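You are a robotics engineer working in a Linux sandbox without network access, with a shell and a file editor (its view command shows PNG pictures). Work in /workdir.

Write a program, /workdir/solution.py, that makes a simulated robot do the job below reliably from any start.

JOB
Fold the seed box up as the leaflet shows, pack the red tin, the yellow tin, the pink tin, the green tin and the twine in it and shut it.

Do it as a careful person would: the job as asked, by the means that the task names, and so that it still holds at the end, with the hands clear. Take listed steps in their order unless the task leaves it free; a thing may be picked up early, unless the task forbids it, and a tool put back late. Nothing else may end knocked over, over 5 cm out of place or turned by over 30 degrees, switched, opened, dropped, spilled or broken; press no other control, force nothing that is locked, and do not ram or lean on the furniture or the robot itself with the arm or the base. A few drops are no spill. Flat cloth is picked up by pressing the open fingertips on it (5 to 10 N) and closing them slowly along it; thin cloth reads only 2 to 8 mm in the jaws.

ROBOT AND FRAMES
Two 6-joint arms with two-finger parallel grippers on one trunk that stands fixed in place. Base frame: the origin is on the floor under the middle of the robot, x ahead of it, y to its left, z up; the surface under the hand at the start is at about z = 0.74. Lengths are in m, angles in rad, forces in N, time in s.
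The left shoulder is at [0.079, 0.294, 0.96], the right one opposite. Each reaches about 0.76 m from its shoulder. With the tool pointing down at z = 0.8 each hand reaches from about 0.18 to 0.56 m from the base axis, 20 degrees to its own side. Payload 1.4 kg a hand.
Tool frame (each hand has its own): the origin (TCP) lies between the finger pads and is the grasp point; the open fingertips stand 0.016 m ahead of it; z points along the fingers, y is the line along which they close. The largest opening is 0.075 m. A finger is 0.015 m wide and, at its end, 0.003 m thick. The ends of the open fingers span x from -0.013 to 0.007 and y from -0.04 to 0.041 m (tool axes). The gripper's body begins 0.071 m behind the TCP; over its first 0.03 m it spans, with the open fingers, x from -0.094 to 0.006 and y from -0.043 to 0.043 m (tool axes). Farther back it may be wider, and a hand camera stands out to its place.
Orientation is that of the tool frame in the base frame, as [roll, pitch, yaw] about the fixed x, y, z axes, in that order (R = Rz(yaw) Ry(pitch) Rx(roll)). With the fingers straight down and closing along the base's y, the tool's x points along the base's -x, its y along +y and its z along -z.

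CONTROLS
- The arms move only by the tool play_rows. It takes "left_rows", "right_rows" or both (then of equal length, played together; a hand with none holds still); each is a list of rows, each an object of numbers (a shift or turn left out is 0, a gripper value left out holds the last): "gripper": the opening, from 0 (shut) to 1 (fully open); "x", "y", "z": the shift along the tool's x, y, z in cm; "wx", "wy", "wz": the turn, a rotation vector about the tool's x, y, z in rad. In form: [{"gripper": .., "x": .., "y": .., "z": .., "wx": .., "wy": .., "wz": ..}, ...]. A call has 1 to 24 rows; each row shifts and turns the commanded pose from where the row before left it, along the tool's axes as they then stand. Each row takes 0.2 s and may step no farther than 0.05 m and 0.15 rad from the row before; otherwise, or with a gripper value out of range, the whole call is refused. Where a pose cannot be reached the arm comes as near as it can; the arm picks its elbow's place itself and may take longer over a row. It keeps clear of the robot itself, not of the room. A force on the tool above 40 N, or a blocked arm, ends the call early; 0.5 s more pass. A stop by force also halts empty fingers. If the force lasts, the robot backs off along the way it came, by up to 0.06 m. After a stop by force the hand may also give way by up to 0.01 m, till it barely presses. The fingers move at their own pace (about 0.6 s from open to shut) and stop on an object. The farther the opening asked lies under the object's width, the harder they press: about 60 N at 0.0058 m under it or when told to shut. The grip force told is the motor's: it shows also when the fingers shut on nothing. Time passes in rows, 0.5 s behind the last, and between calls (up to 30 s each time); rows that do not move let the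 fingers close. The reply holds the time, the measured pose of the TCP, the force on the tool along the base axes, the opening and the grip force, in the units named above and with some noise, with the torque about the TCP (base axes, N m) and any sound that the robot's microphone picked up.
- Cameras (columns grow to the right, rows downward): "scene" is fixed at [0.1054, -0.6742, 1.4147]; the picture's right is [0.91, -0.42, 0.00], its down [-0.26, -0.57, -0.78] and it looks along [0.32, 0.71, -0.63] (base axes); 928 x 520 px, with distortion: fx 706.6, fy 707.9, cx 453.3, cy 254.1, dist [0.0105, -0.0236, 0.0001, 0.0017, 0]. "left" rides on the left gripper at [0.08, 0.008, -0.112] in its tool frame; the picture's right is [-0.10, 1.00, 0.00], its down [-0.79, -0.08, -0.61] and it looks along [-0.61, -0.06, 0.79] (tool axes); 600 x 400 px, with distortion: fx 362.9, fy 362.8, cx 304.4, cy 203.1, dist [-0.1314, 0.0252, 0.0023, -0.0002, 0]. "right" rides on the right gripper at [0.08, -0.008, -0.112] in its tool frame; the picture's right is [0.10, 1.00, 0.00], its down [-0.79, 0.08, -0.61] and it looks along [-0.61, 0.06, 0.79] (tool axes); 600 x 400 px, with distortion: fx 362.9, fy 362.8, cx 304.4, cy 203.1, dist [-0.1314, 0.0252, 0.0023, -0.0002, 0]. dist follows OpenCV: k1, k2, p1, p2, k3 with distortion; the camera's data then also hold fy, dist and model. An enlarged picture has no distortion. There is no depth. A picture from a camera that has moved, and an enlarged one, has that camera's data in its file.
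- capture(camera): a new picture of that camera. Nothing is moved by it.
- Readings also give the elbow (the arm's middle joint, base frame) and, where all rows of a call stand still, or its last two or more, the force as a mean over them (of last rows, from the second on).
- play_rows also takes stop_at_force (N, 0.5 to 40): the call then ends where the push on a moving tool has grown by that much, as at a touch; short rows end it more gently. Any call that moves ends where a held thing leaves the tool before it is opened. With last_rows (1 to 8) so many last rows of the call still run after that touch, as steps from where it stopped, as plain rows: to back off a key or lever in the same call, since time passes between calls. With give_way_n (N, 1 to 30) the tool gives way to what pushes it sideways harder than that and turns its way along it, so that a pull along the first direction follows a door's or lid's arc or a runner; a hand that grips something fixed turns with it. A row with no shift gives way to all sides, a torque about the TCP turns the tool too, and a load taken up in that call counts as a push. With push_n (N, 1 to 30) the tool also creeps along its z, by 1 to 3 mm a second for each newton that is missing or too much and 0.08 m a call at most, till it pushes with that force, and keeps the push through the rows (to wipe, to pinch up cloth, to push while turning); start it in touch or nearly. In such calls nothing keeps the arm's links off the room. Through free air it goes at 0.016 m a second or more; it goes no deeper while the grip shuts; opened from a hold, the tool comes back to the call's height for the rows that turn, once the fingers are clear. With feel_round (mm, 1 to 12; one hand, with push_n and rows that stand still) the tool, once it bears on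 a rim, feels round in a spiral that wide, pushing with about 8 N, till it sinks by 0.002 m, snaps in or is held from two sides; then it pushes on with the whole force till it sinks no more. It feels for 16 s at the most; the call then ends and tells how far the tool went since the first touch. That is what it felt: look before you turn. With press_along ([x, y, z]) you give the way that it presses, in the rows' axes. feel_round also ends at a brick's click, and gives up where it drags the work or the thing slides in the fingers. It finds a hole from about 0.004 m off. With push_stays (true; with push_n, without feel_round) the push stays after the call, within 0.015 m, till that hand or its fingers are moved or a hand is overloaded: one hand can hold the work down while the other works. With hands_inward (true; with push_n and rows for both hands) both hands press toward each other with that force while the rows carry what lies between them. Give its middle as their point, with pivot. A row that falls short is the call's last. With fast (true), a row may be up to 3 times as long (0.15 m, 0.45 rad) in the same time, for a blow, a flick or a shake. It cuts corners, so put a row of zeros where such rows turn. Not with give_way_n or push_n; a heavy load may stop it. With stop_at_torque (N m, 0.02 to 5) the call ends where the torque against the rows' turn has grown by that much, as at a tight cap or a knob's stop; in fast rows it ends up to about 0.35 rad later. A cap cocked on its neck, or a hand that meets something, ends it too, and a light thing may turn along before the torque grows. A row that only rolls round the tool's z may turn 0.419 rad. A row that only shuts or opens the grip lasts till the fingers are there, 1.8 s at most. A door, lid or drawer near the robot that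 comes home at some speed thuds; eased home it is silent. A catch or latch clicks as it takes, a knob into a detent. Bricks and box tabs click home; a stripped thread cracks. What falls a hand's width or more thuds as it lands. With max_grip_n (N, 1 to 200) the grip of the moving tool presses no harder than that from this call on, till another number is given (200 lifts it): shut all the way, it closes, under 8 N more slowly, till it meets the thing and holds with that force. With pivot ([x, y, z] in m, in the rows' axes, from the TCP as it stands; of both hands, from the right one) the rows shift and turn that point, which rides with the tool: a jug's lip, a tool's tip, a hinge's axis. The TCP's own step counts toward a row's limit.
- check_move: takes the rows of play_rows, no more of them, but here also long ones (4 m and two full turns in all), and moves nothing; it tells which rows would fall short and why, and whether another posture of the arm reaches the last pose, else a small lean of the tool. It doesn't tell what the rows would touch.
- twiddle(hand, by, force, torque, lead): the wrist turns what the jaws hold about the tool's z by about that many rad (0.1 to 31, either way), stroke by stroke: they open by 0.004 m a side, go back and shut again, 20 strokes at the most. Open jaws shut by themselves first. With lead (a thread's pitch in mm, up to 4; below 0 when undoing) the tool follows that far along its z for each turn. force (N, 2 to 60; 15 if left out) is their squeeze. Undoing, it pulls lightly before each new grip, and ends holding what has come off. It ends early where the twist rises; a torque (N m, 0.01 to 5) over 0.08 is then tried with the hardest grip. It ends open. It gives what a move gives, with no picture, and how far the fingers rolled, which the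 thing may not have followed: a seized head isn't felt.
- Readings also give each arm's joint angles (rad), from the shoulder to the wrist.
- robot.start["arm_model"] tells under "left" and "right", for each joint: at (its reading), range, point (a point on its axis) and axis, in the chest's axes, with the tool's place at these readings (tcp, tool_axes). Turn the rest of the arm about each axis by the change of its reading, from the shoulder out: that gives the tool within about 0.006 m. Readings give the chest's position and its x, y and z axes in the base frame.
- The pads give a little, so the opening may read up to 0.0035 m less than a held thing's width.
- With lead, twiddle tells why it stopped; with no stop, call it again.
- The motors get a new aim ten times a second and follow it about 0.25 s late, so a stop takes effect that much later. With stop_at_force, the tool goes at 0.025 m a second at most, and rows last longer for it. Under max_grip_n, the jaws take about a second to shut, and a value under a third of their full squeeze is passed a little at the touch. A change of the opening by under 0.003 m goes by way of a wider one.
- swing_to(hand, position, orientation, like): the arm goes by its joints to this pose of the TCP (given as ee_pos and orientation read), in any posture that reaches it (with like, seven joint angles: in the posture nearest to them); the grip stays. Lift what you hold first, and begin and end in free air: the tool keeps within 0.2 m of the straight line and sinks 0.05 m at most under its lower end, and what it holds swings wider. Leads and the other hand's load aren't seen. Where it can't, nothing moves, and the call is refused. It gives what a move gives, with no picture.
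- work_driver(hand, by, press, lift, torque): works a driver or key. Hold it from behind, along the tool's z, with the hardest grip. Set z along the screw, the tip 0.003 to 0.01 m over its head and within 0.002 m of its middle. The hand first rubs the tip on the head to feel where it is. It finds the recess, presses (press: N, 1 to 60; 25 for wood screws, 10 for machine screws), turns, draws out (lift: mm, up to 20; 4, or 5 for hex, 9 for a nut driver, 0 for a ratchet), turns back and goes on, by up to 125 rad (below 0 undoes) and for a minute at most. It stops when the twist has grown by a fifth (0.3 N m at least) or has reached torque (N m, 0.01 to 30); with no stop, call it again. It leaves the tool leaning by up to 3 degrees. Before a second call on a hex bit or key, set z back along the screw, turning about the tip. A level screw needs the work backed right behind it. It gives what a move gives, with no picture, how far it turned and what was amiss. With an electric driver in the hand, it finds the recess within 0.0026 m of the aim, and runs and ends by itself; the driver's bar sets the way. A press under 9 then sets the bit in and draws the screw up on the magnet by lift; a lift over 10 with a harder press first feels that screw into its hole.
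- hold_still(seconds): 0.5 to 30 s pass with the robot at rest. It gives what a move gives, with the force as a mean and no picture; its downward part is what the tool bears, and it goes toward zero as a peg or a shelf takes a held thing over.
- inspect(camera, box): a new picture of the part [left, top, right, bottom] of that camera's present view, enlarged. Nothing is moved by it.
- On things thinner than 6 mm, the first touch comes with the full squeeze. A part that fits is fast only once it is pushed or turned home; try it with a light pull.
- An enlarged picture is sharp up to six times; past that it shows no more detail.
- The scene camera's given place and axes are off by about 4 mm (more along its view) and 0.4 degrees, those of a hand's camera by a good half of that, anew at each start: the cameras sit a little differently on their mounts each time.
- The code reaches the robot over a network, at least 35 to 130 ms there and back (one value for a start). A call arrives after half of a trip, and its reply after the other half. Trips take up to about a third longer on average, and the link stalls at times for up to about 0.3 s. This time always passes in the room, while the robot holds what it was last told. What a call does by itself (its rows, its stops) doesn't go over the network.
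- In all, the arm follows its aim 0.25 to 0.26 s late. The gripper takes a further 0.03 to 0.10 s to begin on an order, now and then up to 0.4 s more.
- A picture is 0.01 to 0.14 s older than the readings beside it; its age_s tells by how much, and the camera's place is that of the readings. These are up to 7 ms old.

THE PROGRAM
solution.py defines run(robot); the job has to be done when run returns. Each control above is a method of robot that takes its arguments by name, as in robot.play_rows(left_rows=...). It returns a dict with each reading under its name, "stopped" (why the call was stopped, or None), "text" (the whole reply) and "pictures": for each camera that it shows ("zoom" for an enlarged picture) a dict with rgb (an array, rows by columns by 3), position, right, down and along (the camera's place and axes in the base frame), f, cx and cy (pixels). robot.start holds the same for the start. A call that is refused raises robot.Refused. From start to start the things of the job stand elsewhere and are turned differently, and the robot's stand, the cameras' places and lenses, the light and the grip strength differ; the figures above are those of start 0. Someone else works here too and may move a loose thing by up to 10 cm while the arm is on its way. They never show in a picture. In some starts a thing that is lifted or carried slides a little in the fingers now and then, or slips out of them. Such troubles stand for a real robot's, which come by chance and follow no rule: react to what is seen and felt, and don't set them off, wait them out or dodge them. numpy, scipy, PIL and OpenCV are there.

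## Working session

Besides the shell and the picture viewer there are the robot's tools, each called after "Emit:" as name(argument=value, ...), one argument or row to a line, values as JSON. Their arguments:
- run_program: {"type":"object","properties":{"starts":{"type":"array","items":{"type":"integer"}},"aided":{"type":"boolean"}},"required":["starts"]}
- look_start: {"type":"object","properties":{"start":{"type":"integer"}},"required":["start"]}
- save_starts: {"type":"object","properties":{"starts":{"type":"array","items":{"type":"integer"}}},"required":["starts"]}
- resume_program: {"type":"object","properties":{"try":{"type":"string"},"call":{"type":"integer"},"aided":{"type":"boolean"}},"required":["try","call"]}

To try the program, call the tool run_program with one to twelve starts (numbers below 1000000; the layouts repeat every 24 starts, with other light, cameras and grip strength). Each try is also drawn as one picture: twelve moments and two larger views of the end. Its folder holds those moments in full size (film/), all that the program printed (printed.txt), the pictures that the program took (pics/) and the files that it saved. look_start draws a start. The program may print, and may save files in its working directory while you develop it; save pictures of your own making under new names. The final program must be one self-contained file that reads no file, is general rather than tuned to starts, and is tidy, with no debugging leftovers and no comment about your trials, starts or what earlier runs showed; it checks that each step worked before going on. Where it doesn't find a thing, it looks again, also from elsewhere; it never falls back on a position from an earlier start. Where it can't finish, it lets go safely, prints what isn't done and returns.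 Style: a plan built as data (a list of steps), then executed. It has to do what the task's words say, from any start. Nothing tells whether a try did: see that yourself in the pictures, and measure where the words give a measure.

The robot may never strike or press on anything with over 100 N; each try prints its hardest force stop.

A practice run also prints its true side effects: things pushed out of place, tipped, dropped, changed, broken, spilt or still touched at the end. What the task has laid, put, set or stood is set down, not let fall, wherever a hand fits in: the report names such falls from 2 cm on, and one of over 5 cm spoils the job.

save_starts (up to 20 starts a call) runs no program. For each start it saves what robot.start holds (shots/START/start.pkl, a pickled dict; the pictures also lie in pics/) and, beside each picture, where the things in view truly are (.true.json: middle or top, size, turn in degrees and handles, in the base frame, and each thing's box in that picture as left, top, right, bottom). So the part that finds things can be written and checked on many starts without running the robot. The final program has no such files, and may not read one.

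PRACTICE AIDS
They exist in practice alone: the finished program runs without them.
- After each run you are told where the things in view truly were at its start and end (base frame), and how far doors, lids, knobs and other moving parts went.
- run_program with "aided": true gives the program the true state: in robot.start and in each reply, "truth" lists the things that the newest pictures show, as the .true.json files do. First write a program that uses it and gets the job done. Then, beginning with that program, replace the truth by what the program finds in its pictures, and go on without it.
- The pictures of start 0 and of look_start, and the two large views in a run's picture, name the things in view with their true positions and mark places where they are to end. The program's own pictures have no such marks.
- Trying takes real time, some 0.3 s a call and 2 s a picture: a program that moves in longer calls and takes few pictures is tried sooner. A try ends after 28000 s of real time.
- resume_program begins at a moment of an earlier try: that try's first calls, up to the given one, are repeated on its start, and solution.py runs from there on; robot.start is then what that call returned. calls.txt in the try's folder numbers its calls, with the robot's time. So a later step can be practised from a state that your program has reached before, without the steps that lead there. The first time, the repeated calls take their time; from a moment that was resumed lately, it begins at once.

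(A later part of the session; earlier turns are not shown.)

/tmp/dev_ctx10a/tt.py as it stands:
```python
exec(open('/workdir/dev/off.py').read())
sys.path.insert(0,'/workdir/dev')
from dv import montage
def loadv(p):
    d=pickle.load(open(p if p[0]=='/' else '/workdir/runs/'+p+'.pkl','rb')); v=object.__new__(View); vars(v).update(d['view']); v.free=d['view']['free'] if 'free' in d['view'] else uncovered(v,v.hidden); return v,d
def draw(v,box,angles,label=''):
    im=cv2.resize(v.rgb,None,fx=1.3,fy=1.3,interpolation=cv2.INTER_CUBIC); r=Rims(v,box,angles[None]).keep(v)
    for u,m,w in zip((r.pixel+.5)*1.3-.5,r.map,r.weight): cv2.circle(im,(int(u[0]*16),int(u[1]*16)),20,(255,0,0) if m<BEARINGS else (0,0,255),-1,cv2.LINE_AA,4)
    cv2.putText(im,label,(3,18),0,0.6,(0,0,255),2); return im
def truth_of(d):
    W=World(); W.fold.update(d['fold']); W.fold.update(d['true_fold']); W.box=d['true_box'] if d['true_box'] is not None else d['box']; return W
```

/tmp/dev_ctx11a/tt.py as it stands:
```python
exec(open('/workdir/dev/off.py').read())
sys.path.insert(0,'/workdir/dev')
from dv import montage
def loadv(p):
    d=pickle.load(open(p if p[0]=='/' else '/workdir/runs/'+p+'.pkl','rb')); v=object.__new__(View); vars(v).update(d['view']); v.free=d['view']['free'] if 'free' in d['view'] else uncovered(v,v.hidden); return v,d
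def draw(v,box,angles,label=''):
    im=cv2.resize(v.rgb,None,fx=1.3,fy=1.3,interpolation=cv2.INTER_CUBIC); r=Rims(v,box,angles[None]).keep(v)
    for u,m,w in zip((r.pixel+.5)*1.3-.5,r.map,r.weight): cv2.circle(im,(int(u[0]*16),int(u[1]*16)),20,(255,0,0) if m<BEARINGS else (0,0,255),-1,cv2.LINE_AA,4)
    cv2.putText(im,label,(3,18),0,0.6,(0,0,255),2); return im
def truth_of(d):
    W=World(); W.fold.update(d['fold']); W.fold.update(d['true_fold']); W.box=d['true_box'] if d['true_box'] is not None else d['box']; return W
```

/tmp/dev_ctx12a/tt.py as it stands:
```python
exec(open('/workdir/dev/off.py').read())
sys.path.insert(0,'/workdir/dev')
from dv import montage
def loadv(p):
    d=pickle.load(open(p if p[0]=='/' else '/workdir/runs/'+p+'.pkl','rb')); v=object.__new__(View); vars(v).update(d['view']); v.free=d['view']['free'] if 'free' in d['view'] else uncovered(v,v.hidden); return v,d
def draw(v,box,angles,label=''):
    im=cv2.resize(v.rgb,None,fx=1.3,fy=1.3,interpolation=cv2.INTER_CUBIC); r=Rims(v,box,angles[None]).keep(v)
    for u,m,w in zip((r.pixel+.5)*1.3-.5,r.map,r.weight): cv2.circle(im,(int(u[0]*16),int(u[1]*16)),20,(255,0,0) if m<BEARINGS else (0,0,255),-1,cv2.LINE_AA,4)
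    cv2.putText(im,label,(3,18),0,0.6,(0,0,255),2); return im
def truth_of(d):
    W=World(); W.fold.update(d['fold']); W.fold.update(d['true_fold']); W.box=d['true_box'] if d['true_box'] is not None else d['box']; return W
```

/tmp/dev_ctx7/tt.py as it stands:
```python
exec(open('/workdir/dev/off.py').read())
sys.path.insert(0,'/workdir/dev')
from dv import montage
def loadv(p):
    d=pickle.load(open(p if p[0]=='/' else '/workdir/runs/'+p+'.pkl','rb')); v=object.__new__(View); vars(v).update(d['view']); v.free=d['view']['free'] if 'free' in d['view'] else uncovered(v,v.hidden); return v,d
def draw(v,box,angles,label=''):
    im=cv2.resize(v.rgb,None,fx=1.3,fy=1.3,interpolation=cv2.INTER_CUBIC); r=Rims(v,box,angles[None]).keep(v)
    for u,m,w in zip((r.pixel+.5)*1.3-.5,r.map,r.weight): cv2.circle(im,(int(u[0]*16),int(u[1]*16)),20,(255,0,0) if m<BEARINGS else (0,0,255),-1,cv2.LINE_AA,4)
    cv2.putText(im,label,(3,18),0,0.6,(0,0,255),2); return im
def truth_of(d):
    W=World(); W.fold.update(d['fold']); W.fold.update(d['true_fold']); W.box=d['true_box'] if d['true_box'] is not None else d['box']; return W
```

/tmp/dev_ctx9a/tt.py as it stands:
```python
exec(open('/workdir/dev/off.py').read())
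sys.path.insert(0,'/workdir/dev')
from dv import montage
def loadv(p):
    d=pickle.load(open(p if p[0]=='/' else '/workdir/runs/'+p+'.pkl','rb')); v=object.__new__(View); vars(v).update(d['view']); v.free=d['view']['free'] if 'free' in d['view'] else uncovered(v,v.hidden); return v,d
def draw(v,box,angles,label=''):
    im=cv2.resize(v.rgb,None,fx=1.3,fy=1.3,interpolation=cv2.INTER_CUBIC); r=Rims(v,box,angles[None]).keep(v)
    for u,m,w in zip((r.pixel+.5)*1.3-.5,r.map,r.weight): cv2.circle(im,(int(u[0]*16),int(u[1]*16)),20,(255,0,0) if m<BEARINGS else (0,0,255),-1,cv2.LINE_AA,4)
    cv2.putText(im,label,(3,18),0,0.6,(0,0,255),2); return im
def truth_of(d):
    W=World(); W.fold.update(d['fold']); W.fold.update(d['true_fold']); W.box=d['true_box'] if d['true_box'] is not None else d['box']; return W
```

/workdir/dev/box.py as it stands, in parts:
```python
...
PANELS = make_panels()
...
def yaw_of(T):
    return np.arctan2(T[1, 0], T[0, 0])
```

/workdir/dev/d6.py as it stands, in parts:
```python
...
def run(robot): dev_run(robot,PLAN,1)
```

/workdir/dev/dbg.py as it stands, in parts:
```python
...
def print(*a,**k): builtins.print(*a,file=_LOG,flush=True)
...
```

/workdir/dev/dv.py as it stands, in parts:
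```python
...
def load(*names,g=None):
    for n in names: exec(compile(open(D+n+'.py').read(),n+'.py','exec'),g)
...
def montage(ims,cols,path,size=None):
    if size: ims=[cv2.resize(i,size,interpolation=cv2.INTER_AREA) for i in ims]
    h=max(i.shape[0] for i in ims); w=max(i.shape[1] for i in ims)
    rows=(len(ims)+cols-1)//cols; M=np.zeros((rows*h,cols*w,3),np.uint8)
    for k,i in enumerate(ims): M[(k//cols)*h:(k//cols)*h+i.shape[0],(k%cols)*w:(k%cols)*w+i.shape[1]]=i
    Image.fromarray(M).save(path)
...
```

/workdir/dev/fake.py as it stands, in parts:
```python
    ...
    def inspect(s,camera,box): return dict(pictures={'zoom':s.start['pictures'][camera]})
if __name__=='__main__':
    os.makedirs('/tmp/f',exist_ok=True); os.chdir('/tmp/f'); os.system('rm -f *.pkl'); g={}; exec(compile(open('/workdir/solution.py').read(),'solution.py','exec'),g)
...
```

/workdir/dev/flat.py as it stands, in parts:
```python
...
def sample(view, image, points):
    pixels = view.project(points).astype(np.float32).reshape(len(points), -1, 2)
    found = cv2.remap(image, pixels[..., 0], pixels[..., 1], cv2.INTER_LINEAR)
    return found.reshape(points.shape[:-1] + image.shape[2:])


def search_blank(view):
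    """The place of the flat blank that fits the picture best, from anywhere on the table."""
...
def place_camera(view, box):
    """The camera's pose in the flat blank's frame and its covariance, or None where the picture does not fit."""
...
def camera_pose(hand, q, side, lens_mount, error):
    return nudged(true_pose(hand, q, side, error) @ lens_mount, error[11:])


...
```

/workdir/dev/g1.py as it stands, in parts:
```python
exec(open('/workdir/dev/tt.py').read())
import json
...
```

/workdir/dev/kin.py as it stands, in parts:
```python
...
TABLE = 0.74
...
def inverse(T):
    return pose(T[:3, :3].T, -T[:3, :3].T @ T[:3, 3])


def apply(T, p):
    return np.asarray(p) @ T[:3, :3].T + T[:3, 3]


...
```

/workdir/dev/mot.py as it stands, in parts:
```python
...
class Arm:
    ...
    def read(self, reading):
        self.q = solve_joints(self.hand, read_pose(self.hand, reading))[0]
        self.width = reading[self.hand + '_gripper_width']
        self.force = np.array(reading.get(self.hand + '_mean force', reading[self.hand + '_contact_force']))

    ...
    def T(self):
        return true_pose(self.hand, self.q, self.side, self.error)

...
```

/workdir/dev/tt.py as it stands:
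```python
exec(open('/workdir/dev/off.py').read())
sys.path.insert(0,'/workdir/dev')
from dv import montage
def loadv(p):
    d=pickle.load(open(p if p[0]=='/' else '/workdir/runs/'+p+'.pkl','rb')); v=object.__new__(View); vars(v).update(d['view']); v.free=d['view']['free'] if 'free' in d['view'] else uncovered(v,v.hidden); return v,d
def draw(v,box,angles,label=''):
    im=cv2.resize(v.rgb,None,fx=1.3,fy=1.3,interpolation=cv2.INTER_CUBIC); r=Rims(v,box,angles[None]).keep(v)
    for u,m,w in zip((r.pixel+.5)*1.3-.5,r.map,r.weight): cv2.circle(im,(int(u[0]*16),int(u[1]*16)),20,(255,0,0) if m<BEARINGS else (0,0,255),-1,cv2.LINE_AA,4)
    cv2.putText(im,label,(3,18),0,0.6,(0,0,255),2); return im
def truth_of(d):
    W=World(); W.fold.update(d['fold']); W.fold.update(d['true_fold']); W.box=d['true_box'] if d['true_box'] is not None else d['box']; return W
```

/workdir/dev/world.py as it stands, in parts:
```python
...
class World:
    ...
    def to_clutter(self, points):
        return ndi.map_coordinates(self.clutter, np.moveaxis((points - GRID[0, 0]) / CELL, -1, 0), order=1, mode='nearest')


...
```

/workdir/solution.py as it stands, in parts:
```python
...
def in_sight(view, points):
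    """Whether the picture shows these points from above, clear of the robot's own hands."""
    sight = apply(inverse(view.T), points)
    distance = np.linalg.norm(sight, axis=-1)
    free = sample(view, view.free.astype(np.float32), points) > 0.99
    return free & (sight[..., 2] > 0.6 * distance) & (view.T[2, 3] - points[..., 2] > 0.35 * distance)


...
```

Emit:
run_program(
  starts=[13,14,15,17,18,19,20,21],
  aided=true,
)

```text
start 13: the program ran to its end; ended at 97 s after 56 calls; force stops 0; side effects: none; picture: runs/069_start13/film.png
truly, at the start (base frame, m): seed box middle [0.393, 0.112, 0.741], turned 155.0 degrees; red tin middle [0.722, -0.002, 0.755], turned -45.0 degrees; seed box inside top [0.393, 0.111, 0.743], turned 155.0 degrees; yellow tin middle [0.705, -0.066, 0.755], turned -28.0 degrees; pink tin middle [0.689, -0.13, 0.755], turned -11.0 degrees; green tin middle [0.672, -0.194, 0.755], turned 6.0 degrees; twine middle [0.655, -0.258, 0.756], turned -105.0 degrees; seed box lid flap middle [0.27, -0.152, 0.741], turned to 0.0 degrees (shut 90.0, open 0.0); seed box left lid wing middle [0.409, -0.118, 0.741], turned to 0.0 degrees (shut 90.0, open 0.0); hand towel middle [0.44, -0.317, 0.76]; seed box lid middle [0.309, -0.069, 0.741], turned to -0.0 degrees (shut 90.0, open 0.0); seed box right back ear middle [0.24, 0.071, 0.741], turned to 0.0 degrees (shut 90.0, open 0.0); seed box right side middle [0.283, 0.164, 0.741], turned to -0.0 degrees (shut 90.0, open 0.0); seed box back wall middle [0.35, 0.019, 0.741], turned to -0.0 degrees (shut 90.0, open 0.0); seed box right lid wing middle [0.207, -0.024, 0.741], turned to 0.0 degrees (shut 90.0, open 0.0); seed box left back ear middle [0.461,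 -0.032, 0.741], turned to 0.0 degrees (shut 90.0, open 0.0)
truly, at the end (base frame, m): seed box middle [0.393, 0.112, 0.741], turned 155.0 degrees; red tin middle [0.722, -0.002, 0.755], turned -45.0 degrees; seed box inside top [0.393, 0.111, 0.743], turned 155.0 degrees; yellow tin middle [0.705, -0.066, 0.755], turned -28.0 degrees; pink tin middle [0.689, -0.13, 0.755], turned -11.0 degrees; green tin middle [0.672, -0.194, 0.755], turned 6.0 degrees; twine middle [0.655, -0.258, 0.756], turned -105.0 degrees; seed box right side middle [0.283, 0.164, 0.741], turned to -0.0 degrees (shut 90.0, open 0.0); seed box right back ear middle [0.24, 0.071, 0.741], turned to 0.0 degrees (shut 90.0, open 0.0); seed box back wall middle [0.35, 0.019, 0.741], turned to -0.0 degrees (shut 90.0, open 0.0); red sock middle [0.364, -0.519, 0.767]; seed box right front ear middle [0.326, 0.257, 0.741], turned to -0.0 degrees (shut 90.0, open 0.0); seed box right lid wing middle [0.207, -0.024, 0.741], turned to 0.0 degrees (shut 90.0, open 0.0); seed box front wall middle [0.437, 0.205, 0.741], turned to -0.0 degrees (shut 90.0, open 0.0); seed box lid middle [0.309, -0.069, 0.741], turned to -0.0 degrees (shut 90.0, open 0.0); dark wooden tray middle [0.428, -0.515, 0.76], turned -90.0 degrees
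truly, parts that move: seed box lid flap turns from 90 (shut) to 0 (open) degrees: 0 at the start, 0 to 0 on the way, 0 at the end; seed box left lid wing turns from 90 (shut) to 0 (open) degrees: 0 at the start, 0 to 0 on the way, 0 at the end; seed box lid turns from 90 (shut) to 0 (open) degrees: -0 at the start, -0 to -0 on the way, -0 at the end; seed box right back ear turns from 90 (shut) to 0 (open) degrees: 0 at the start, 0 to 0 on the way, 0 at the end; seed box right side turns from 90 (shut) to 0 (open) degrees: -0 at the start, -0 to -0 on the way, -0 at the end; seed box back wall turns from 90 (shut) to 0 (open) degrees: -0 at the start, -0 to -0 on the way, -0 at the end; seed box right lid wing turns from 90 (shut) to 0 (open) degrees: 0 at the start, 0 to 0 on the way, 0 at the end; seed box left back ear turns from 90 (shut) to 0 (open) degrees: 0 at the start, 0 to 0 on the way, 0 at the end

start 14: the program ran to its end; ended at 102 s after 56 calls; force stops 0; side effects: none; picture: runs/069_start14/film.png
truly, at the start (base frame, m): seed box middle [0.427, 0.164, 0.741], turned 150.0 degrees; red tin middle [0.651, -0.047, 0.755], turned 132.0 degrees; seed box inside top [0.426, 0.163, 0.743], turned 150.0 degrees; yellow tin middle [0.671, 0.016, 0.755], turned 149.0 degrees; pink tin middle [0.691, 0.079, 0.755], turned 166.0 degrees; green tin middle [0.711, 0.142, 0.755], turned -177.0 degrees; twine middle [0.731, 0.205, 0.756], turned 72.0 degrees; red sock middle [0.364, -0.469, 0.767]; dark wooden tray middle [0.428, -0.465, 0.76], turned -90.0 degrees; red sock middle [0.497, -0.465, 0.765]; hand towel middle [0.44, -0.266, 0.76]; seed box right back ear middle [0.271, 0.138, 0.741], turned to 0.0 degrees (shut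 90.0, open 0.0); seed box right side middle [0.322, 0.226, 0.741], turned to 0.0 degrees (shut 90.0, open 0.0); seed box back wall middle [0.375, 0.076, 0.741], turned to -0.0 degrees (shut 90.0, open 0.0); seed box right lid wing middle [0.229, 0.046, 0.741], turned to 0.0 degrees (shut 90.0, open 0.0); seed box right front ear middle [0.374, 0.314, 0.741], turned to -0.0 degrees (shut 90.0, open 0.0)
truly, at the end (base frame, m): seed box middle [0.427, 0.164, 0.741], turned 150.0 degrees; red tin middle [0.651, -0.047, 0.755], turned 132.0 degrees; seed box inside top [0.426, 0.163, 0.743], turned 150.0 degrees; yellow tin middle [0.671, 0.016, 0.755], turned 149.0 degrees; pink tin middle [0.691, 0.079, 0.755], turned 166.0 degrees; green tin middle [0.711, 0.142, 0.755], turned -177.0 degrees; twine middle [0.731, 0.205, 0.756], turned 72.0 degrees; seed box right back ear middle [0.271, 0.138, 0.741], turned to 0.0 degrees (shut 90.0, open 0.0); seed box right lid wing middle [0.229, 0.046, 0.741], turned to 0.0 degrees (shut 90.0, open 0.0); seed box back wall middle [0.375, 0.076, 0.741], turned to -0.0 degrees (shut 90.0, open 0.0); red sock middle [0.364, -0.469, 0.767]; seed box lid middle [0.326, -0.008, 0.741], turned to -0.0 degrees (shut 90.0, open 0.0); seed box right side middle [0.322, 0.226, 0.741], turned to 0.0 degrees (shut 90.0, open 0.0); dark wooden tray middle [0.428, -0.465, 0.76], turned -90.0 degrees; seed box lid flap middle [0.279, -0.088, 0.741], turned to 0.0 degrees (shut 90.0, open 0.0); red sock middle [0.497, -0.465, 0.765]
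truly, parts that move: seed box right back ear turns from 90 (shut) to 0 (open) degrees: 0 at the start, 0 to 0 on the way, 0 at the end; seed box right side turns from 90 (shut) to 0 (open) degrees: 0 at the start, 0 to 0 on the way, 0 at the end; seed box back wall turns from 90 (shut) to 0 (open) degrees: -0 at the start, -0 to -0 on the way, -0 at the end; seed box right lid wing turns from 90 (shut) to 0 (open) degrees: 0 at the start, 0 to 0 on the way, 0 at the end; seed box right front ear turns from 90 (shut) to 0 (open) degrees: -0 at the start, -0 to -0 on the way, -0 at the end; seed box lid turns from 90 (shut) to 0 (open) degrees: -0 at the start, -0 to -0 on the way, -0 at the end; seed box lid flap turns from 90 (shut) to 0 (open) degrees: 0 at the start, 0 to 0 on the way, 0 at the end; seed box inner wall turns from 90 (shut) to 0 (open) degrees: -0 at the start, -0 to -0 on the way, -0 at the end

start 15: the program ran to its end; ended at 95 s after 56 calls; force stops 0; side effects: none; picture: runs/069_start15/film.png
truly, at the start (base frame, m): seed box middle [0.333, 0.109, 0.742], turned 176.0 degrees; red tin middle [0.552, -0.148, 0.755], turned 123.0 degrees; seed box inside top [0.333, 0.107, 0.743], turned 176.0 degrees; yellow tin middle [0.582, -0.089, 0.755], turned 140.0 degrees; pink tin middle [0.612, -0.031, 0.755], turned 157.0 degrees; green tin middle [0.642, 0.028, 0.755], turned 174.0 degrees; twine middle [0.672, 0.087, 0.756], turned 63.0 degrees; seed box front wall middle [0.341, 0.211, 0.742], turned to -0.0 degrees (shut 90.0, open 0.0); seed box right side middle [0.211, 0.118, 0.742], turned to 0.0 degrees (shut 90.0, open 0.0); seed box back wall middle [0.325, 0.007, 0.742], turned to 0.1 degrees (shut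 90.0, open 0.0); seed box wall top middle [0.343, 0.239, 0.742], turned to 0.0 degrees (shut 90.0, open 0.0); seed box left side middle [0.455, 0.099, 0.742], turned to -0.0 degrees (shut 90.0, open 0.0); seed box right front ear middle [0.219, 0.22, 0.742], turned to -0.0 degrees (shut 90.0, open 0.0); seed box right back ear middle [0.204, 0.016, 0.741], turned to 0.0 degrees (shut 90.0, open 0.0); seed box inner wall middle [0.345, 0.268, 0.742], turned to 0.0 degrees (shut 90.0, open 0.0); seed box left front ear middle [0.463, 0.202, 0.742], turned to -0.0 degrees (shut 90.0, open 0.0)
truly, at the end (base frame, m): seed box middle [0.333, 0.109, 0.742], turned 176.0 degrees; red tin middle [0.552, -0.148, 0.755], turned 123.0 degrees; seed box inside top [0.333, 0.107, 0.743], turned 176.0 degrees; yellow tin middle [0.582, -0.089, 0.755], turned 140.0 degrees; pink tin middle [0.612, -0.031, 0.755], turned 157.0 degrees; green tin middle [0.642, 0.028, 0.755], turned 174.0 degrees; twine middle [0.672, 0.087, 0.756], turned 63.0 degrees; seed box right side middle [0.211, 0.118, 0.742], turned to 0.0 degrees (shut 90.0, open 0.0); red sock middle [0.264, -0.469, 0.767]; seed box back wall middle [0.325, 0.007, 0.742], turned to 0.1 degrees (shut 90.0, open 0.0); seed box right back ear middle [0.204, 0.016, 0.741], turned to 0.0 degrees (shut 90.0, open 0.0); red sock middle [0.397, -0.465, 0.765]; dark wooden tray middle [0.328, -0.465, 0.76], turned -90.0 degrees; seed box front wall middle [0.341, 0.211, 0.742], turned to -0.0 degrees (shut 90.0, open 0.0); seed box right front ear middle [0.219, 0.22, 0.742], turned to -0.0 degrees (shut 90.0, open 0.0); seed box wall top middle [0.343, 0.239, 0.742], turned to 0.0 degrees (shut 90.0, open 0.0)
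truly, parts that move: seed box front wall turns from 90 (shut) to 0 (open) degrees: -0 at the start, -0 to -0 on the way, -0 at the end; seed box right side turns from 90 (shut) to 0 (open) degrees: 0 at the start, 0 to 0 on the way, 0 at the end; seed box back wall turns from 90 (shut) to 0 (open) degrees: 0.1 at the start, 0.1 to 0.1 on the way, 0.1 at the end; seed box wall top turns from 90 (shut) to 0 (open) degrees: 0 at the start, 0 to 0 on the way, 0 at the end; seed box left side turns from 90 (shut) to 0 (open) degrees: -0 at the start, -0 to -0 on the way, -0 at the end; seed box right front ear turns from 90 (shut) to 0 (open) degrees: -0 at the start, -0 to -0 on the way, -0 at the end; seed box right back ear turns from 90 (shut) to 0 (open) degrees: 0 at the start, 0 to 0 on the way, 0 at the end; seed box inner wall turns from 90 (shut) to 0 (open) degrees: 0 at the start, 0 to 0 on the way, 0 at the end

start 17: the program ran to its end; ended at 94 s after 56 calls; force stops 0; side effects: none; picture: runs/069_start17/film.png
truly, at the start (base frame, m): seed box middle [0.276, 0.063, 0.741], turned -171.0 degrees; red tin middle [0.526, -0.169, 0.755], turned 148.0 degrees; seed box inside top [0.276, 0.062, 0.743], turned -171.0 degrees; yellow tin middle [0.528, -0.104, 0.755], turned 165.0 degrees; pink tin middle [0.531, -0.038, 0.755], turned -178.0 degrees; green tin middle [0.533, 0.028, 0.755], turned -161.0 degrees; twine middle [0.536, 0.094, 0.756], turned 88.0 degrees; seed box lid middle [0.308, -0.133, 0.741], turned to 0.0 degrees (shut 90.0, open 0.0); seed box lid flap middle [0.323, -0.224, 0.741], turned to 0.0 degrees (shut 90.0, open 0.0); seed box left lid wing middle [0.419, -0.118, 0.741], turned to 0.0 degrees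 (shut 90.0, open 0.0); hand towel middle [0.34, -0.317, 0.76]; seed box back wall middle [0.292, -0.037, 0.741], turned to -0.0 degrees (shut 90.0, open 0.0); seed box right lid wing middle [0.199, -0.154, 0.741], turned to 0.0 degrees (shut 90.0, open 0.0); seed box left back ear middle [0.413, -0.017, 0.741], turned to 0.0 degrees (shut 90.0, open 0.0); seed box front wall middle [0.259, 0.164, 0.741], turned to -0.0 degrees (shut 90.0, open 0.0); seed box wall top middle [0.255, 0.193, 0.741], turned to -0.0 degrees (shut 90.0, open 0.0)
truly, at the end (base frame, m): seed box middle [0.276, 0.063, 0.741], turned -171.0 degrees; red tin middle [0.526, -0.169, 0.755], turned 148.0 degrees; seed box inside top [0.276, 0.062, 0.743], turned -171.0 degrees; yellow tin middle [0.528, -0.104, 0.755], turned 165.0 degrees; pink tin middle [0.531, -0.038, 0.755], turned -178.0 degrees; green tin middle [0.533, 0.028, 0.755], turned -161.0 degrees; twine middle [0.536, 0.094, 0.756], turned 88.0 degrees; seed box front wall middle [0.259, 0.164, 0.741], turned to -0.0 degrees (shut 90.0, open 0.0); seed box wall top middle [0.255, 0.193, 0.741], turned to -0.0 degrees (shut 90.0, open 0.0); red sock middle [0.264, -0.519, 0.767]; seed box left side middle [0.396, 0.083, 0.741], turned to 0.0 degrees (shut 90.0, open 0.0); seed box back wall middle [0.292, -0.037, 0.741], turned to -0.0 degrees (shut 90.0, open 0.0); seed box inner wall middle [0.25, 0.221, 0.741], turned to -0.0 degrees (shut 90.0, open 0.0); seed box left front ear middle [0.38, 0.184, 0.741], turned to -0.0 degrees (shut 90.0, open 0.0); seed box right side middle [0.155, 0.044, 0.741], turned to -0.0 degrees (shut 90.0, open 0.0); red sock middle [0.397, -0.515, 0.765]
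truly, parts that move: seed box lid turns from 90 (shut) to 0 (open) degrees: 0 at the start, 0 to 0 on the way, 0 at the end; seed box lid flap turns from 90 (shut) to 0 (open) degrees: 0 at the start, 0 to 0 on the way, 0 at the end; seed box left lid wing turns from 90 (shut) to 0 (open) degrees: 0 at the start, 0 to 0 on the way, 0 at the end; seed box back wall turns from 90 (shut) to 0 (open) degrees: -0 at the start, -0 to -0 on the way, -0 at the end; seed box right lid wing turns from 90 (shut) to 0 (open) degrees: 0 at the start, 0 to 0 on the way, 0 at the end; seed box left back ear turns from 90 (shut) to 0 (open) degrees: 0 at the start, 0 to 0 on the way, 0 at the end; seed box front wall turns from 90 (shut) to 0 (open) degrees: -0 at the start, -0 to -0 on the way, -0 at the end; seed box wall top turns from 90 (shut) to 0 (open) degrees: -0 at the start, -0 to -0 on the way, -0 at the end

start 18: the program ran to its end; ended at 98 s after 56 calls; force stops 0; side effects: none; picture: runs/069_start18/film.png
truly, at the start (base frame, m): seed box middle [0.268, 0.182, 0.741], turned 175.0 degrees; red tin middle [0.623, 0.134, 0.755], turned -51.0 degrees; seed box inside top [0.268, 0.181, 0.743], turned 175.0 degrees; yellow tin middle [0.599, 0.072, 0.755], turned -34.0 degrees; pink tin middle [0.576, 0.011, 0.755], turned -17.0 degrees; green tin middle [0.552, -0.051, 0.755], turned 0.0 degrees; twine middle [0.528, -0.113, 0.756], turned -111.0 degrees; red sock middle [0.397, -0.415, 0.765]; dark wooden tray middle [0.328, -0.415, 0.76], turned -90.0 degrees; red sock middle [0.264, -0.419, 0.767]; seed box left side middle [0.39, 0.173, 0.741], turned to 0.0 degrees (shut 90.0, open 0.0); seed box left front ear middle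 [0.398, 0.275, 0.741], turned to -0.0 degrees (shut 90.0, open 0.0); seed box front wall middle [0.276, 0.284, 0.741], turned to -0.0 degrees (shut 90.0, open 0.0); seed box wall top middle [0.279, 0.313, 0.741], turned to -0.0 degrees (shut 90.0, open 0.0); seed box left back ear middle [0.382, 0.071, 0.741], turned to 0.0 degrees (shut 90.0, open 0.0); seed box back wall middle [0.26, 0.08, 0.741], turned to -0.0 degrees (shut 90.0, open 0.0)
truly, at the end (base frame, m): seed box middle [0.268, 0.182, 0.741], turned 175.0 degrees; red tin middle [0.623, 0.134, 0.755], turned -51.0 degrees; seed box inside top [0.268, 0.181, 0.743], turned 175.0 degrees; yellow tin middle [0.599, 0.072, 0.755], turned -34.0 degrees; pink tin middle [0.576, 0.011, 0.755], turned -17.0 degrees; green tin middle [0.552, -0.051, 0.755], turned 0.0 degrees; twine middle [0.528, -0.113, 0.756], turned -111.0 degrees; seed box back wall middle [0.26, 0.08, 0.741], turned to -0.0 degrees (shut 90.0, open 0.0); red sock middle [0.264, -0.419, 0.767]; seed box left back ear middle [0.382, 0.071, 0.741], turned to 0.0 degrees (shut 90.0, open 0.0); seed box lid middle [0.253, -0.016, 0.741], turned to -0.0 degrees (shut 90.0, open 0.0); dark wooden tray middle [0.328, -0.415, 0.76], turned -90.0 degrees; red sock middle [0.397, -0.415, 0.765]; seed box left side middle [0.39, 0.173, 0.741], turned to 0.0 degrees (shut 90.0, open 0.0); seed box left lid wing middle [0.363, -0.028, 0.741], turned to 0.0 degrees (shut 90.0, open 0.0); seed box right back ear middle [0.139, 0.09, 0.741], turned to 0.0 degrees (shut 90.0, open 0.0)
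truly, parts that move: seed box left side turns from 90 (shut) to 0 (open) degrees: 0 at the start, 0 to 0 on the way, 0 at the end; seed box left front ear turns from 90 (shut) to 0 (open) degrees: -0 at the start, -0 to -0 on the way, -0 at the end; seed box front wall turns from 90 (shut) to 0 (open) degrees: -0 at the start, -0 to -0 on the way, -0 at the end; seed box wall top turns from 90 (shut) to 0 (open) degrees: -0 at the start, -0 to -0 on the way, -0 at the end; seed box left back ear turns from 90 (shut) to 0 (open) degrees: 0 at the start, 0 to 0 on the way, 0 at the end; seed box back wall turns from 90 (shut) to 0 (open) degrees: -0 at the start, -0 to -0 on the way, -0 at the end; seed box lid turns from 90 (shut) to 0 (open) degrees: -0 at the start, -0 to -0 on the way, -0 at the end; seed box right back ear turns from 90 (shut) to 0 (open) degrees: 0 at the start, 0 to 0 on the way, 0 at the end

start 19: the program ran to its end; ended at 82 s after 56 calls; force stops 0; side effects: none; picture: runs/069_start19/film.png
truly, at the start (base frame, m): seed box middle [0.335, 0.067, 0.741], turned -167.0 degrees; red tin middle [0.59, -0.151, 0.755], turned 146.0 degrees; seed box inside top [0.335, 0.066, 0.743], turned -167.0 degrees; yellow tin middle [0.595, -0.085, 0.755], turned 163.0 degrees; pink tin middle [0.599, -0.019, 0.755], turned -180.0 degrees; green tin middle [0.604, 0.047, 0.755], turned -163.0 degrees; twine middle [0.608, 0.113, 0.756], turned 86.0 degrees; seed box front wall middle [0.312, 0.167, 0.741], turned to -0.0 degrees (shut 90.0, open 0.0); seed box lid middle [0.379, -0.127, 0.741], turned to 0.0 degrees (shut 90.0, open 0.0); seed box lid flap middle [0.399, -0.217, 0.741], turned to 0.0 degrees (shut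 90.0, open 0.0); seed box wall top middle [0.306, 0.195, 0.741], turned to -0.0 degrees (shut 90.0, open 0.0); seed box right lid wing middle [0.271, -0.155, 0.741], turned to 0.0 degrees (shut 90.0, open 0.0); seed box inner wall middle [0.3, 0.223, 0.741], turned to -0.0 degrees (shut 90.0, open 0.0); seed box right front ear middle [0.193, 0.14, 0.741], turned to -0.0 degrees (shut 90.0, open 0.0); seed box left front ear middle [0.431, 0.194, 0.741], turned to -0.0 degrees (shut 90.0, open 0.0); seed box right side middle [0.216, 0.04, 0.741], turned to 0.0 degrees (shut 90.0, open 0.0)
truly, at the end (base frame, m): seed box middle [0.335, 0.067, 0.741], turned -167.0 degrees; red tin middle [0.59, -0.151, 0.755], turned 146.0 degrees; seed box inside top [0.335, 0.066, 0.743], turned -167.0 degrees; yellow tin middle [0.595, -0.085, 0.755], turned 163.0 degrees; pink tin middle [0.599, -0.019, 0.755], turned -180.0 degrees; green tin middle [0.604, 0.047, 0.755], turned -163.0 degrees; twine middle [0.608, 0.113, 0.756], turned 86.0 degrees; seed box front wall middle [0.312, 0.167, 0.741], turned to -0.0 degrees (shut 90.0, open 0.0); seed box wall top middle [0.306, 0.195, 0.741], turned to -0.0 degrees (shut 90.0, open 0.0); seed box right side middle [0.216, 0.04, 0.741], turned to 0.0 degrees (shut 90.0, open 0.0); seed box right front ear middle [0.193, 0.14, 0.741], turned to -0.0 degrees (shut 90.0, open 0.0); hand towel middle [0.34, -0.367, 0.76]; seed box inner wall middle [0.3, 0.223, 0.741], turned to -0.0 degrees (shut 90.0, open 0.0); seed box back wall middle [0.357, -0.033, 0.741], turned to -0.0 degrees (shut 90.0, open 0.0); seed box left side middle [0.454, 0.094, 0.741], turned to 0.0 degrees (shut 90.0, open 0.0); red sock middle [0.264,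 -0.569, 0.767]
truly, parts that move: seed box front wall turns from 90 (shut) to 0 (open) degrees: -0 at the start, -0 to -0 on the way, -0 at the end; seed box lid turns from 90 (shut) to 0 (open) degrees: 0 at the start, 0 to 0 on the way, 0 at the end; seed box lid flap turns from 90 (shut) to 0 (open) degrees: 0 at the start, 0 to 0 on the way, 0 at the end; seed box wall top turns from 90 (shut) to 0 (open) degrees: -0 at the start, -0 to -0 on the way, -0 at the end; seed box right lid wing turns from 90 (shut) to 0 (open) degrees: 0 at the start, 0 to 0 on the way, 0 at the end; seed box inner wall turns from 90 (shut) to 0 (open) degrees: -0 at the start, -0 to -0 on the way, -0 at the end; seed box right front ear turns from 90 (shut) to 0 (open) degrees: -0 at the start, -0 to -0 on the way, -0 at the end; seed box left front ear turns from 90 (shut) to 0 (open) degrees: -0 at the start, -0 to -0 on the way, -0 at the end

start 20: the program ran to its end; ended at 96 s after 56 calls; force stops 0; side effects: none; picture: runs/069_start20/film.png
truly, at the start (base frame, m): seed box middle [0.307, 0.061, 0.741], turned 154.0 degrees; red tin middle [0.632, 0.058, 0.755], turned -50.0 degrees; seed box inside top [0.306, 0.06, 0.743], turned 154.0 degrees; yellow tin middle [0.609, -0.004, 0.755], turned -33.0 degrees; pink tin middle [0.586, -0.066, 0.755], turned -16.0 degrees; green tin middle [0.563, -0.128, 0.755], turned 1.0 degrees; twine middle [0.541, -0.19, 0.756], turned -110.0 degrees; seed box wall top middle [0.365, 0.179, 0.741], turned to -0.0 degrees (shut 90.0, open 0.0); seed box front wall middle [0.352, 0.153, 0.741], turned to -0.0 degrees (shut 90.0, open 0.0); seed box inner wall middle [0.377, 0.204, 0.741], turned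 to -0.0 degrees (shut 90.0, open 0.0); seed box right front ear middle [0.243, 0.207, 0.741], turned to -0.0 degrees (shut 90.0, open 0.0); seed box left front ear middle [0.462, 0.099, 0.741], turned to -0.0 degrees (shut 90.0, open 0.0); red sock middle [0.264, -0.569, 0.767]; dark wooden tray middle [0.328, -0.565, 0.76], turned -90.0 degrees; hand towel middle [0.34, -0.367, 0.76]; seed box right side middle [0.197, 0.115, 0.741], turned to 0.0 degrees (shut 90.0, open 0.0)
truly, at the end (base frame, m): seed box middle [0.307, 0.061, 0.741], turned 154.0 degrees; red tin middle [0.632, 0.058, 0.755], turned -50.0 degrees; seed box inside top [0.306, 0.06, 0.743], turned 154.0 degrees; yellow tin middle [0.609, -0.004, 0.755], turned -33.0 degrees; pink tin middle [0.586, -0.066, 0.755], turned -16.0 degrees; green tin middle [0.563, -0.128, 0.755], turned 1.0 degrees; twine middle [0.541, -0.19, 0.756], turned -110.0 degrees; seed box front wall middle [0.352, 0.153, 0.741], turned to -0.0 degrees (shut 90.0, open 0.0); seed box right side middle [0.197, 0.115, 0.741], turned to 0.0 degrees (shut 90.0, open 0.0); seed box wall top middle [0.365, 0.179, 0.741], turned to -0.0 degrees (shut 90.0, open 0.0); seed box right front ear middle [0.243, 0.207, 0.741], turned to -0.0 degrees (shut 90.0, open 0.0); hand towel middle [0.34, -0.367, 0.76]; seed box inner wall middle [0.377, 0.204, 0.741], turned to -0.0 degrees (shut 90.0, open 0.0); seed box back wall middle [0.262, -0.031, 0.741], turned to -0.0 degrees (shut 90.0, open 0.0); seed box left side middle [0.416, 0.007, 0.741], turned to 0.0 degrees (shut 90.0, open 0.0); red sock middle [0.264, -0.569, 0.767]
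truly, parts that move: seed box wall top turns from 90 (shut) to 0 (open) degrees: -0 at the start, -0 to -0 on the way, -0 at the end; seed box front wall turns from 90 (shut) to 0 (open) degrees: -0 at the start, -0 to -0 on the way, -0 at the end; seed box inner wall turns from 90 (shut) to 0 (open) degrees: -0 at the start, -0 to -0 on the way, -0 at the end; seed box right front ear turns from 90 (shut) to 0 (open) degrees: -0 at the start, -0 to -0 on the way, -0 at the end; seed box left front ear turns from 90 (shut) to 0 (open) degrees: -0 at the start, -0 to -0 on the way, -0 at the end; seed box right side turns from 90 (shut) to 0 (open) degrees: 0 at the start, 0 to 0 on the way, 0 at the end; seed box back wall turns from 90 (shut) to 0 (open) degrees: -0 at the start, -0 to -0 on the way, -0 at the end; seed box left side turns from 90 (shut) to 0 (open) degrees: 0 at the start, 0 to 0 on the way, 0 at the end

start 21: the program ran to its end; ended at 92 s after 56 calls; force stops 0; side effects: none; picture: runs/069_start21/film.png
truly, at the start (base frame, m): seed box middle [0.361, 0.164, 0.741], turned 165.0 degrees; red tin middle [0.595, -0.103, 0.755], turned 152.0 degrees; seed box inside top [0.36, 0.163, 0.743], turned 165.0 degrees; yellow tin middle [0.593, -0.037, 0.755], turned 169.0 degrees; pink tin middle [0.591, 0.029, 0.755], turned -174.0 degrees; green tin middle [0.589, 0.095, 0.755], turned -157.0 degrees; twine middle [0.586, 0.16, 0.756], turned 92.0 degrees; red sock middle [0.314, -0.469, 0.767]; dark wooden tray middle [0.378, -0.465, 0.76], turned -90.0 degrees; red sock middle [0.447, -0.465, 0.765]; seed box right side middle [0.243, 0.196, 0.741], turned to 0.0 degrees (shut 90.0, open 0.0); hand towel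 middle [0.39, -0.267, 0.76]; seed box right back ear middle [0.217, 0.097, 0.741], turned to 0.0 degrees (shut 90.0, open 0.0); seed box right front ear middle [0.269, 0.295, 0.741], turned to -0.0 degrees (shut 90.0, open 0.0); seed box back wall middle [0.335, 0.065, 0.741], turned to -0.0 degrees (shut 90.0, open 0.0); seed box front wall middle [0.387, 0.263, 0.741], turned to -0.0 degrees (shut 90.0, open 0.0)
truly, at the end (base frame, m): seed box middle [0.361, 0.164, 0.741], turned 165.0 degrees; red tin middle [0.595, -0.103, 0.755], turned 152.0 degrees; seed box inside top [0.36, 0.163, 0.743], turned 165.0 degrees; yellow tin middle [0.593, -0.037, 0.755], turned 169.0 degrees; pink tin middle [0.591, 0.029, 0.755], turned -174.0 degrees; green tin middle [0.589, 0.095, 0.755], turned -157.0 degrees; twine middle [0.586, 0.16, 0.756], turned 92.0 degrees; seed box back wall middle [0.335, 0.065, 0.741], turned to -0.0 degrees (shut 90.0, open 0.0); seed box right back ear middle [0.217, 0.097, 0.741], turned to 0.0 degrees (shut 90.0, open 0.0); red sock middle [0.314, -0.469, 0.767]; seed box right side middle [0.243, 0.196, 0.741], turned to 0.0 degrees (shut 90.0, open 0.0); seed box lid middle [0.31, -0.028, 0.741], turned to -0.0 degrees (shut 90.0, open 0.0); seed box right lid wing middle [0.201, -0.003, 0.741], turned to 0.0 degrees (shut 90.0, open 0.0); dark wooden tray middle [0.378, -0.465, 0.76], turned -90.0 degrees; red sock middle [0.447, -0.465, 0.765]; seed box left back ear middle [0.453, 0.035, 0.741], turned to 0.0 degrees (shut 90.0, open 0.0)
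truly, parts that move: seed box right side turns from 90 (shut) to 0 (open) degrees: 0 at the start, 0 to 0 on the way, 0 at the end; seed box right back ear turns from 90 (shut) to 0 (open) degrees: 0 at the start, 0 to 0 on the way, 0 at the end; seed box right front ear turns from 90 (shut) to 0 (open) degrees: -0 at the start, -0 to -0 on the way, -0 at the end; seed box back wall turns from 90 (shut) to 0 (open) degrees: -0 at the start, -0 to -0 on the way, -0 at the end; seed box front wall turns from 90 (shut) to 0 (open) degrees: -0 at the start, -0 to -0 on the way, -0 at the end; seed box lid turns from 90 (shut) to 0 (open) degrees: -0 at the start, -0 to -0 on the way, -0 at the end; seed box right lid wing turns from 90 (shut) to 0 (open) degrees: 0 at the start, 0 to 0 on the way, 0 at the end; seed box left back ear turns from 90 (shut) to 0 (open) degrees: 0 at the start, 0 to 0 on the way, 0 at the end
```

```bash
cd /workdir; for s in 13 14 15 17 18 19 20 21; do echo $s $(cut -c1-130 runs/069_start$s/log.txt | grep -v "^==\|^--"); done; grep -n "def montage" -A8 dev/dv.py; cat > /tmp/v19.py <<'E'
exec(open('/workdir/dev/tt.py').read())
ims=[]
for k in (0,1,3,5,8,13,15,18,20):
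    v,d=loadv(f'069_start19/v{k:03}')
    im=v.rgb.copy(); p=place_camera(v,d['box'] if k else search_blank(v))
    cv2.putText(im,f"{k} {v.posture[0]} {p is not None}",(3,18),0,0.6,(0,0,255),2); ims.append(im)
    print(k,(1000*d['box'][:2,3]).round(),np.degrees(yaw_of(d['box'])).round())
cv2.imwrite('/tmp/o.png',cv2.resize(np.vstack([np.hstack(ims[i:i+3]) for i in (0,3,6)]),None,fx=.8,fy=.8,interpolation=cv2.INTER_AREA)[...,::-1])
for k in range(26):
    v,d=loadv(f'069_start19/v{k:03}'); b=search_blank(v); p=place_camera(v,b); q=place_camera(v,d['box'])
    f=p and v.T@inverse(p[0])
    print(k,v.posture[0],q is not None, None if p is None else ((1000*f[:3,3]).round(),np.degrees(yaw_of(f)).round(1)), (1000*b[:2,3]).round(),np.degrees(yaw_of(b)).round())
E
python3 /tmp/v19.py
```

```text
13 calibrate [ 3 1 2 2 5 4 4 1 3 4 12 1 2 2 2 3 8] survey 17 shots; gauge [0.9 3.7] 1.3 box 393 112 -25
14 calibrate [ 3 2 3 12 3 2 4 8 3 2 5 2 2 1 2 1 2 2 2 1 3 2 4] survey 23 shots; gauge [ 1.2 -6.6] -0.8 box 427 164 -30
15 calibrate [4 2 5 2 3 6 4 1 2 2 1 2 3 2 2] survey 15 shots; gauge [ -3.8 -11.6] -2.5 box 333 109 -4
17 calibrate [4 7 5 9 2 4 2 2 2 5 1 3 3 2 2 2 2 1 2] survey 19 shots; gauge [-1.4 -0.4] 0.2 box 276 63 9
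18 calibrate [ 3 2 4 2 10 3 9 4 2 3 2 2 1 2 2 2 1] survey 17 shots; gauge [ 0.4 -1.6] -0.1 box 268 182 -5
19 TROUBLE [<1761 in survey>, <1303 in survey>] too few pictures show the flat box | box 335 67 13 GIVEN UP
20 calibrate [4 2 1 3 2 1 2 4 4 5 3 3 4 3 3 2 4 2] survey 18 shots; gauge [-8.7 5.8] 2.5 box 307 61 -26
21 calibrate [ 3 3 4 2 5 5 8 4 10 6 2 2 3 3 3 2 5 1 3 5] survey 20 shots; gauge [ 5. -3.3] -1.1 box 361 164 -15
21:def montage(ims,cols,path,size=None):
22-    if size: ims=[cv2.resize(i,size,interpolation=cv2.INTER_AREA) for i in ims]
23-    h=max(i.shape[0] for i in ims); w=max(i.shape[1] for i in ims)
24-    rows=(len(ims)+cols-1)//cols; M=np.zeros((rows*h,cols*w,3),np.uint8)
25-    for k,i in enumerate(ims): M[(k//cols)*h:(k//cols)*h+i.shape[0],(k%cols)*w:(k%cols)*w+i.shape[1]]=i
26-    Image.fromarray(M).save(path)
27-def scatter(series,w=320,h=240,title=''):
28-    im=np.full((h,w,3),255,np.uint8); X=np.concatenate([s[0] for s in series]); Y=np.concatenate([s[1] for s in series])
29-    x0,x1,y0,y1=X.min(),X.max()+1e-9,Y.min(),Y.max()+1e-9
0 [330. 100.] 0.0
1 [343.  38.] 13.0
3 [343.  38.] 13.0
5 [343.  38.] 13.0
8 [343.  38.] 13.0
13 [343.  38.] 13.0
15 [343.  38.] 13.0
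18 [343.  38.] 13.0
20 [343.  38.] 13.0
0 left False (array([343.,  38., 740.]), np.float64(13.4)) [346.  38.] 12.0
1 right True (array([350.,  67., 740.]), np.float64(12.0)) [352.  72.] 12.0
2 right False (array([344.,  86., 750.]), np.float64(11.9)) [346.  90.] 12.0
3 right False None [356.  32.] 12.0
4 right False None [330.  92.] 12.0
5 right False (array([340.,  76., 744.]), np.float64(12.2)) [346.  78.] 12.0
6 right False None [346. 110.] 5.0
7 right False None [352. 110.] 10.0
8 right True None [396. -66.] 7.0
9 right False (array([338.,  83., 756.]), np.float64(12.5)) [354.  82.] 10.0
10 right False None [576.  94.] 40.0
11 right False None [538. 136.] -5.0
12 right True (array([352.,  62., 741.]), np.float64(11.8)) [360.  68.] 12.0
13 left False None [328.  16.] 20.0
14 left True (array([346.,  61., 737.]), np.float64(13.9)) [350.  60.] 12.0
15 left True None [336.  26.] 20.0
16 left True (array([343.,  55., 752.]), np.float64(13.0)) [358.  60.] 15.0
17 left True (array([343.,  47., 735.]), np.float64(13.4)) [344.  48.] 12.0
18 left True None [344.   0.] 15.0
19 left False None [322.  38.] 15.0
20 left True (array([329.,  43., 749.]), np.float64(13.0)) [330.  44.] 15.0
21 left True (array([341.,  52., 739.]), np.float64(13.4)) [340.  54.] 12.0
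22 left False None [580.  38.] 0.0
23 left False None [588. 230.] -25.0
24 left False None [522. 390.] 0.0
25 left True (array([345.,  38., 740.]), np.float64(13.6)) [344.  38.] 15.0
```

View /tmp/o.png

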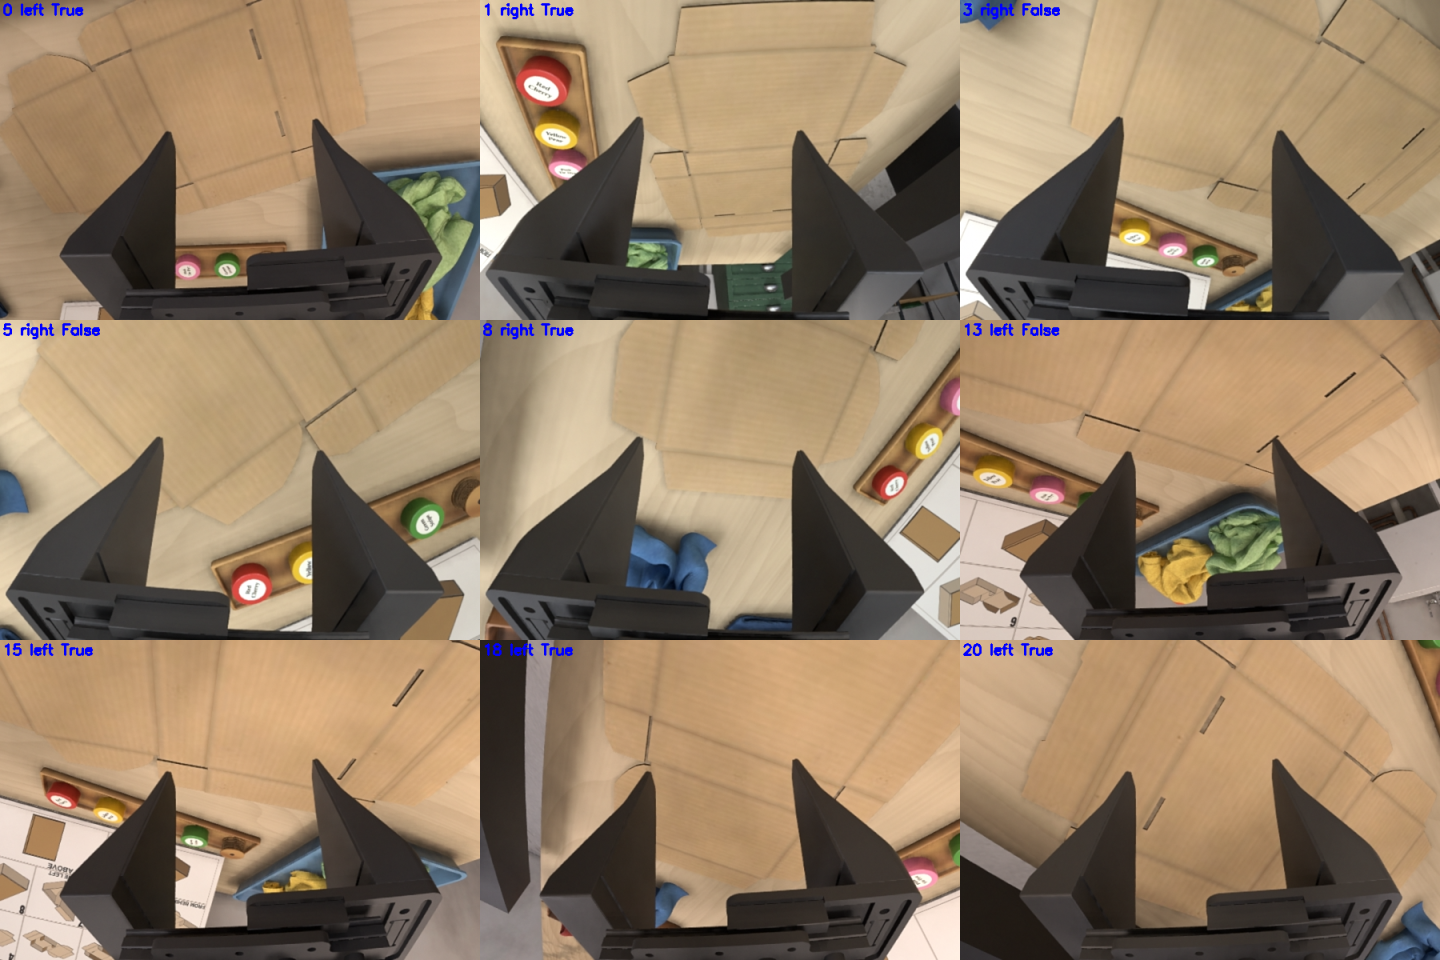

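```bash
cd /workdir; cat > /tmp/mp.py <<'E'
exec(open('/workdir/dev/tt.py').read())
def ortho(run,J):
    acc=[];
    for k in range(1,25):
        try: v,d=loadv(f'{run}/v{k:03}')
        except Exception: continue
        v.T=camera_pose(*v.posture,J.hands[v.posture[0]].error)
        G=np.stack(np.meshgrid(np.arange(0.1,0.9,0.002),np.arange(-0.5,0.6,0.002),[TABLE],indexing='ij'),-1)[:,:,0]
        im=sample(v,v.rgb.astype(np.float32),G); im[~in_sight(v,G)]=np.nan; acc.append(im)
    return np.nan_to_num(np.nanmedian(acc,0)).astype(np.uint8),G
def px(p): return np.int32(np.c_[(p[:,1]+0.5)/0.002,(p[:,0]-0.1)/0.002])
def show(run,J,boxes=(),label=''):
    im,G=ortho(run,J); c=J.world.to_clutter(G)
    edge=(c<0.0025)^ndi.binary_erosion(c<0.0025); im[edge]=(255,0,0); im=np.ascontiguousarray(im)
    for b,col in boxes:
        for n,p in PANELS.items(): cv2.polylines(im,[px(apply(b,np.c_[p[3],0*p[3][:,0]]))],True,col,1)
    for x in (0.2,0.3,0.4,0.5,0.6): im[int((x-.1)/.002),::4]=255
    im[::4,250]=255
    im=np.ascontiguousarray(im[::-1,::-1]); cv2.putText(im,run[-7:]+label,(3,18),0,0.6,(255,255,0),2); return im
if __name__=='__main__':
    import warnings; warnings.simplefilter('ignore')
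    montage([show(r,load(r+'/ck_1_*')) for r in sys.argv[1:]],3,'/tmp/o.png')
E
python3 /tmp/mp.py 069_start{13,14,21,15,17,20}
```

```text
(no output)
```

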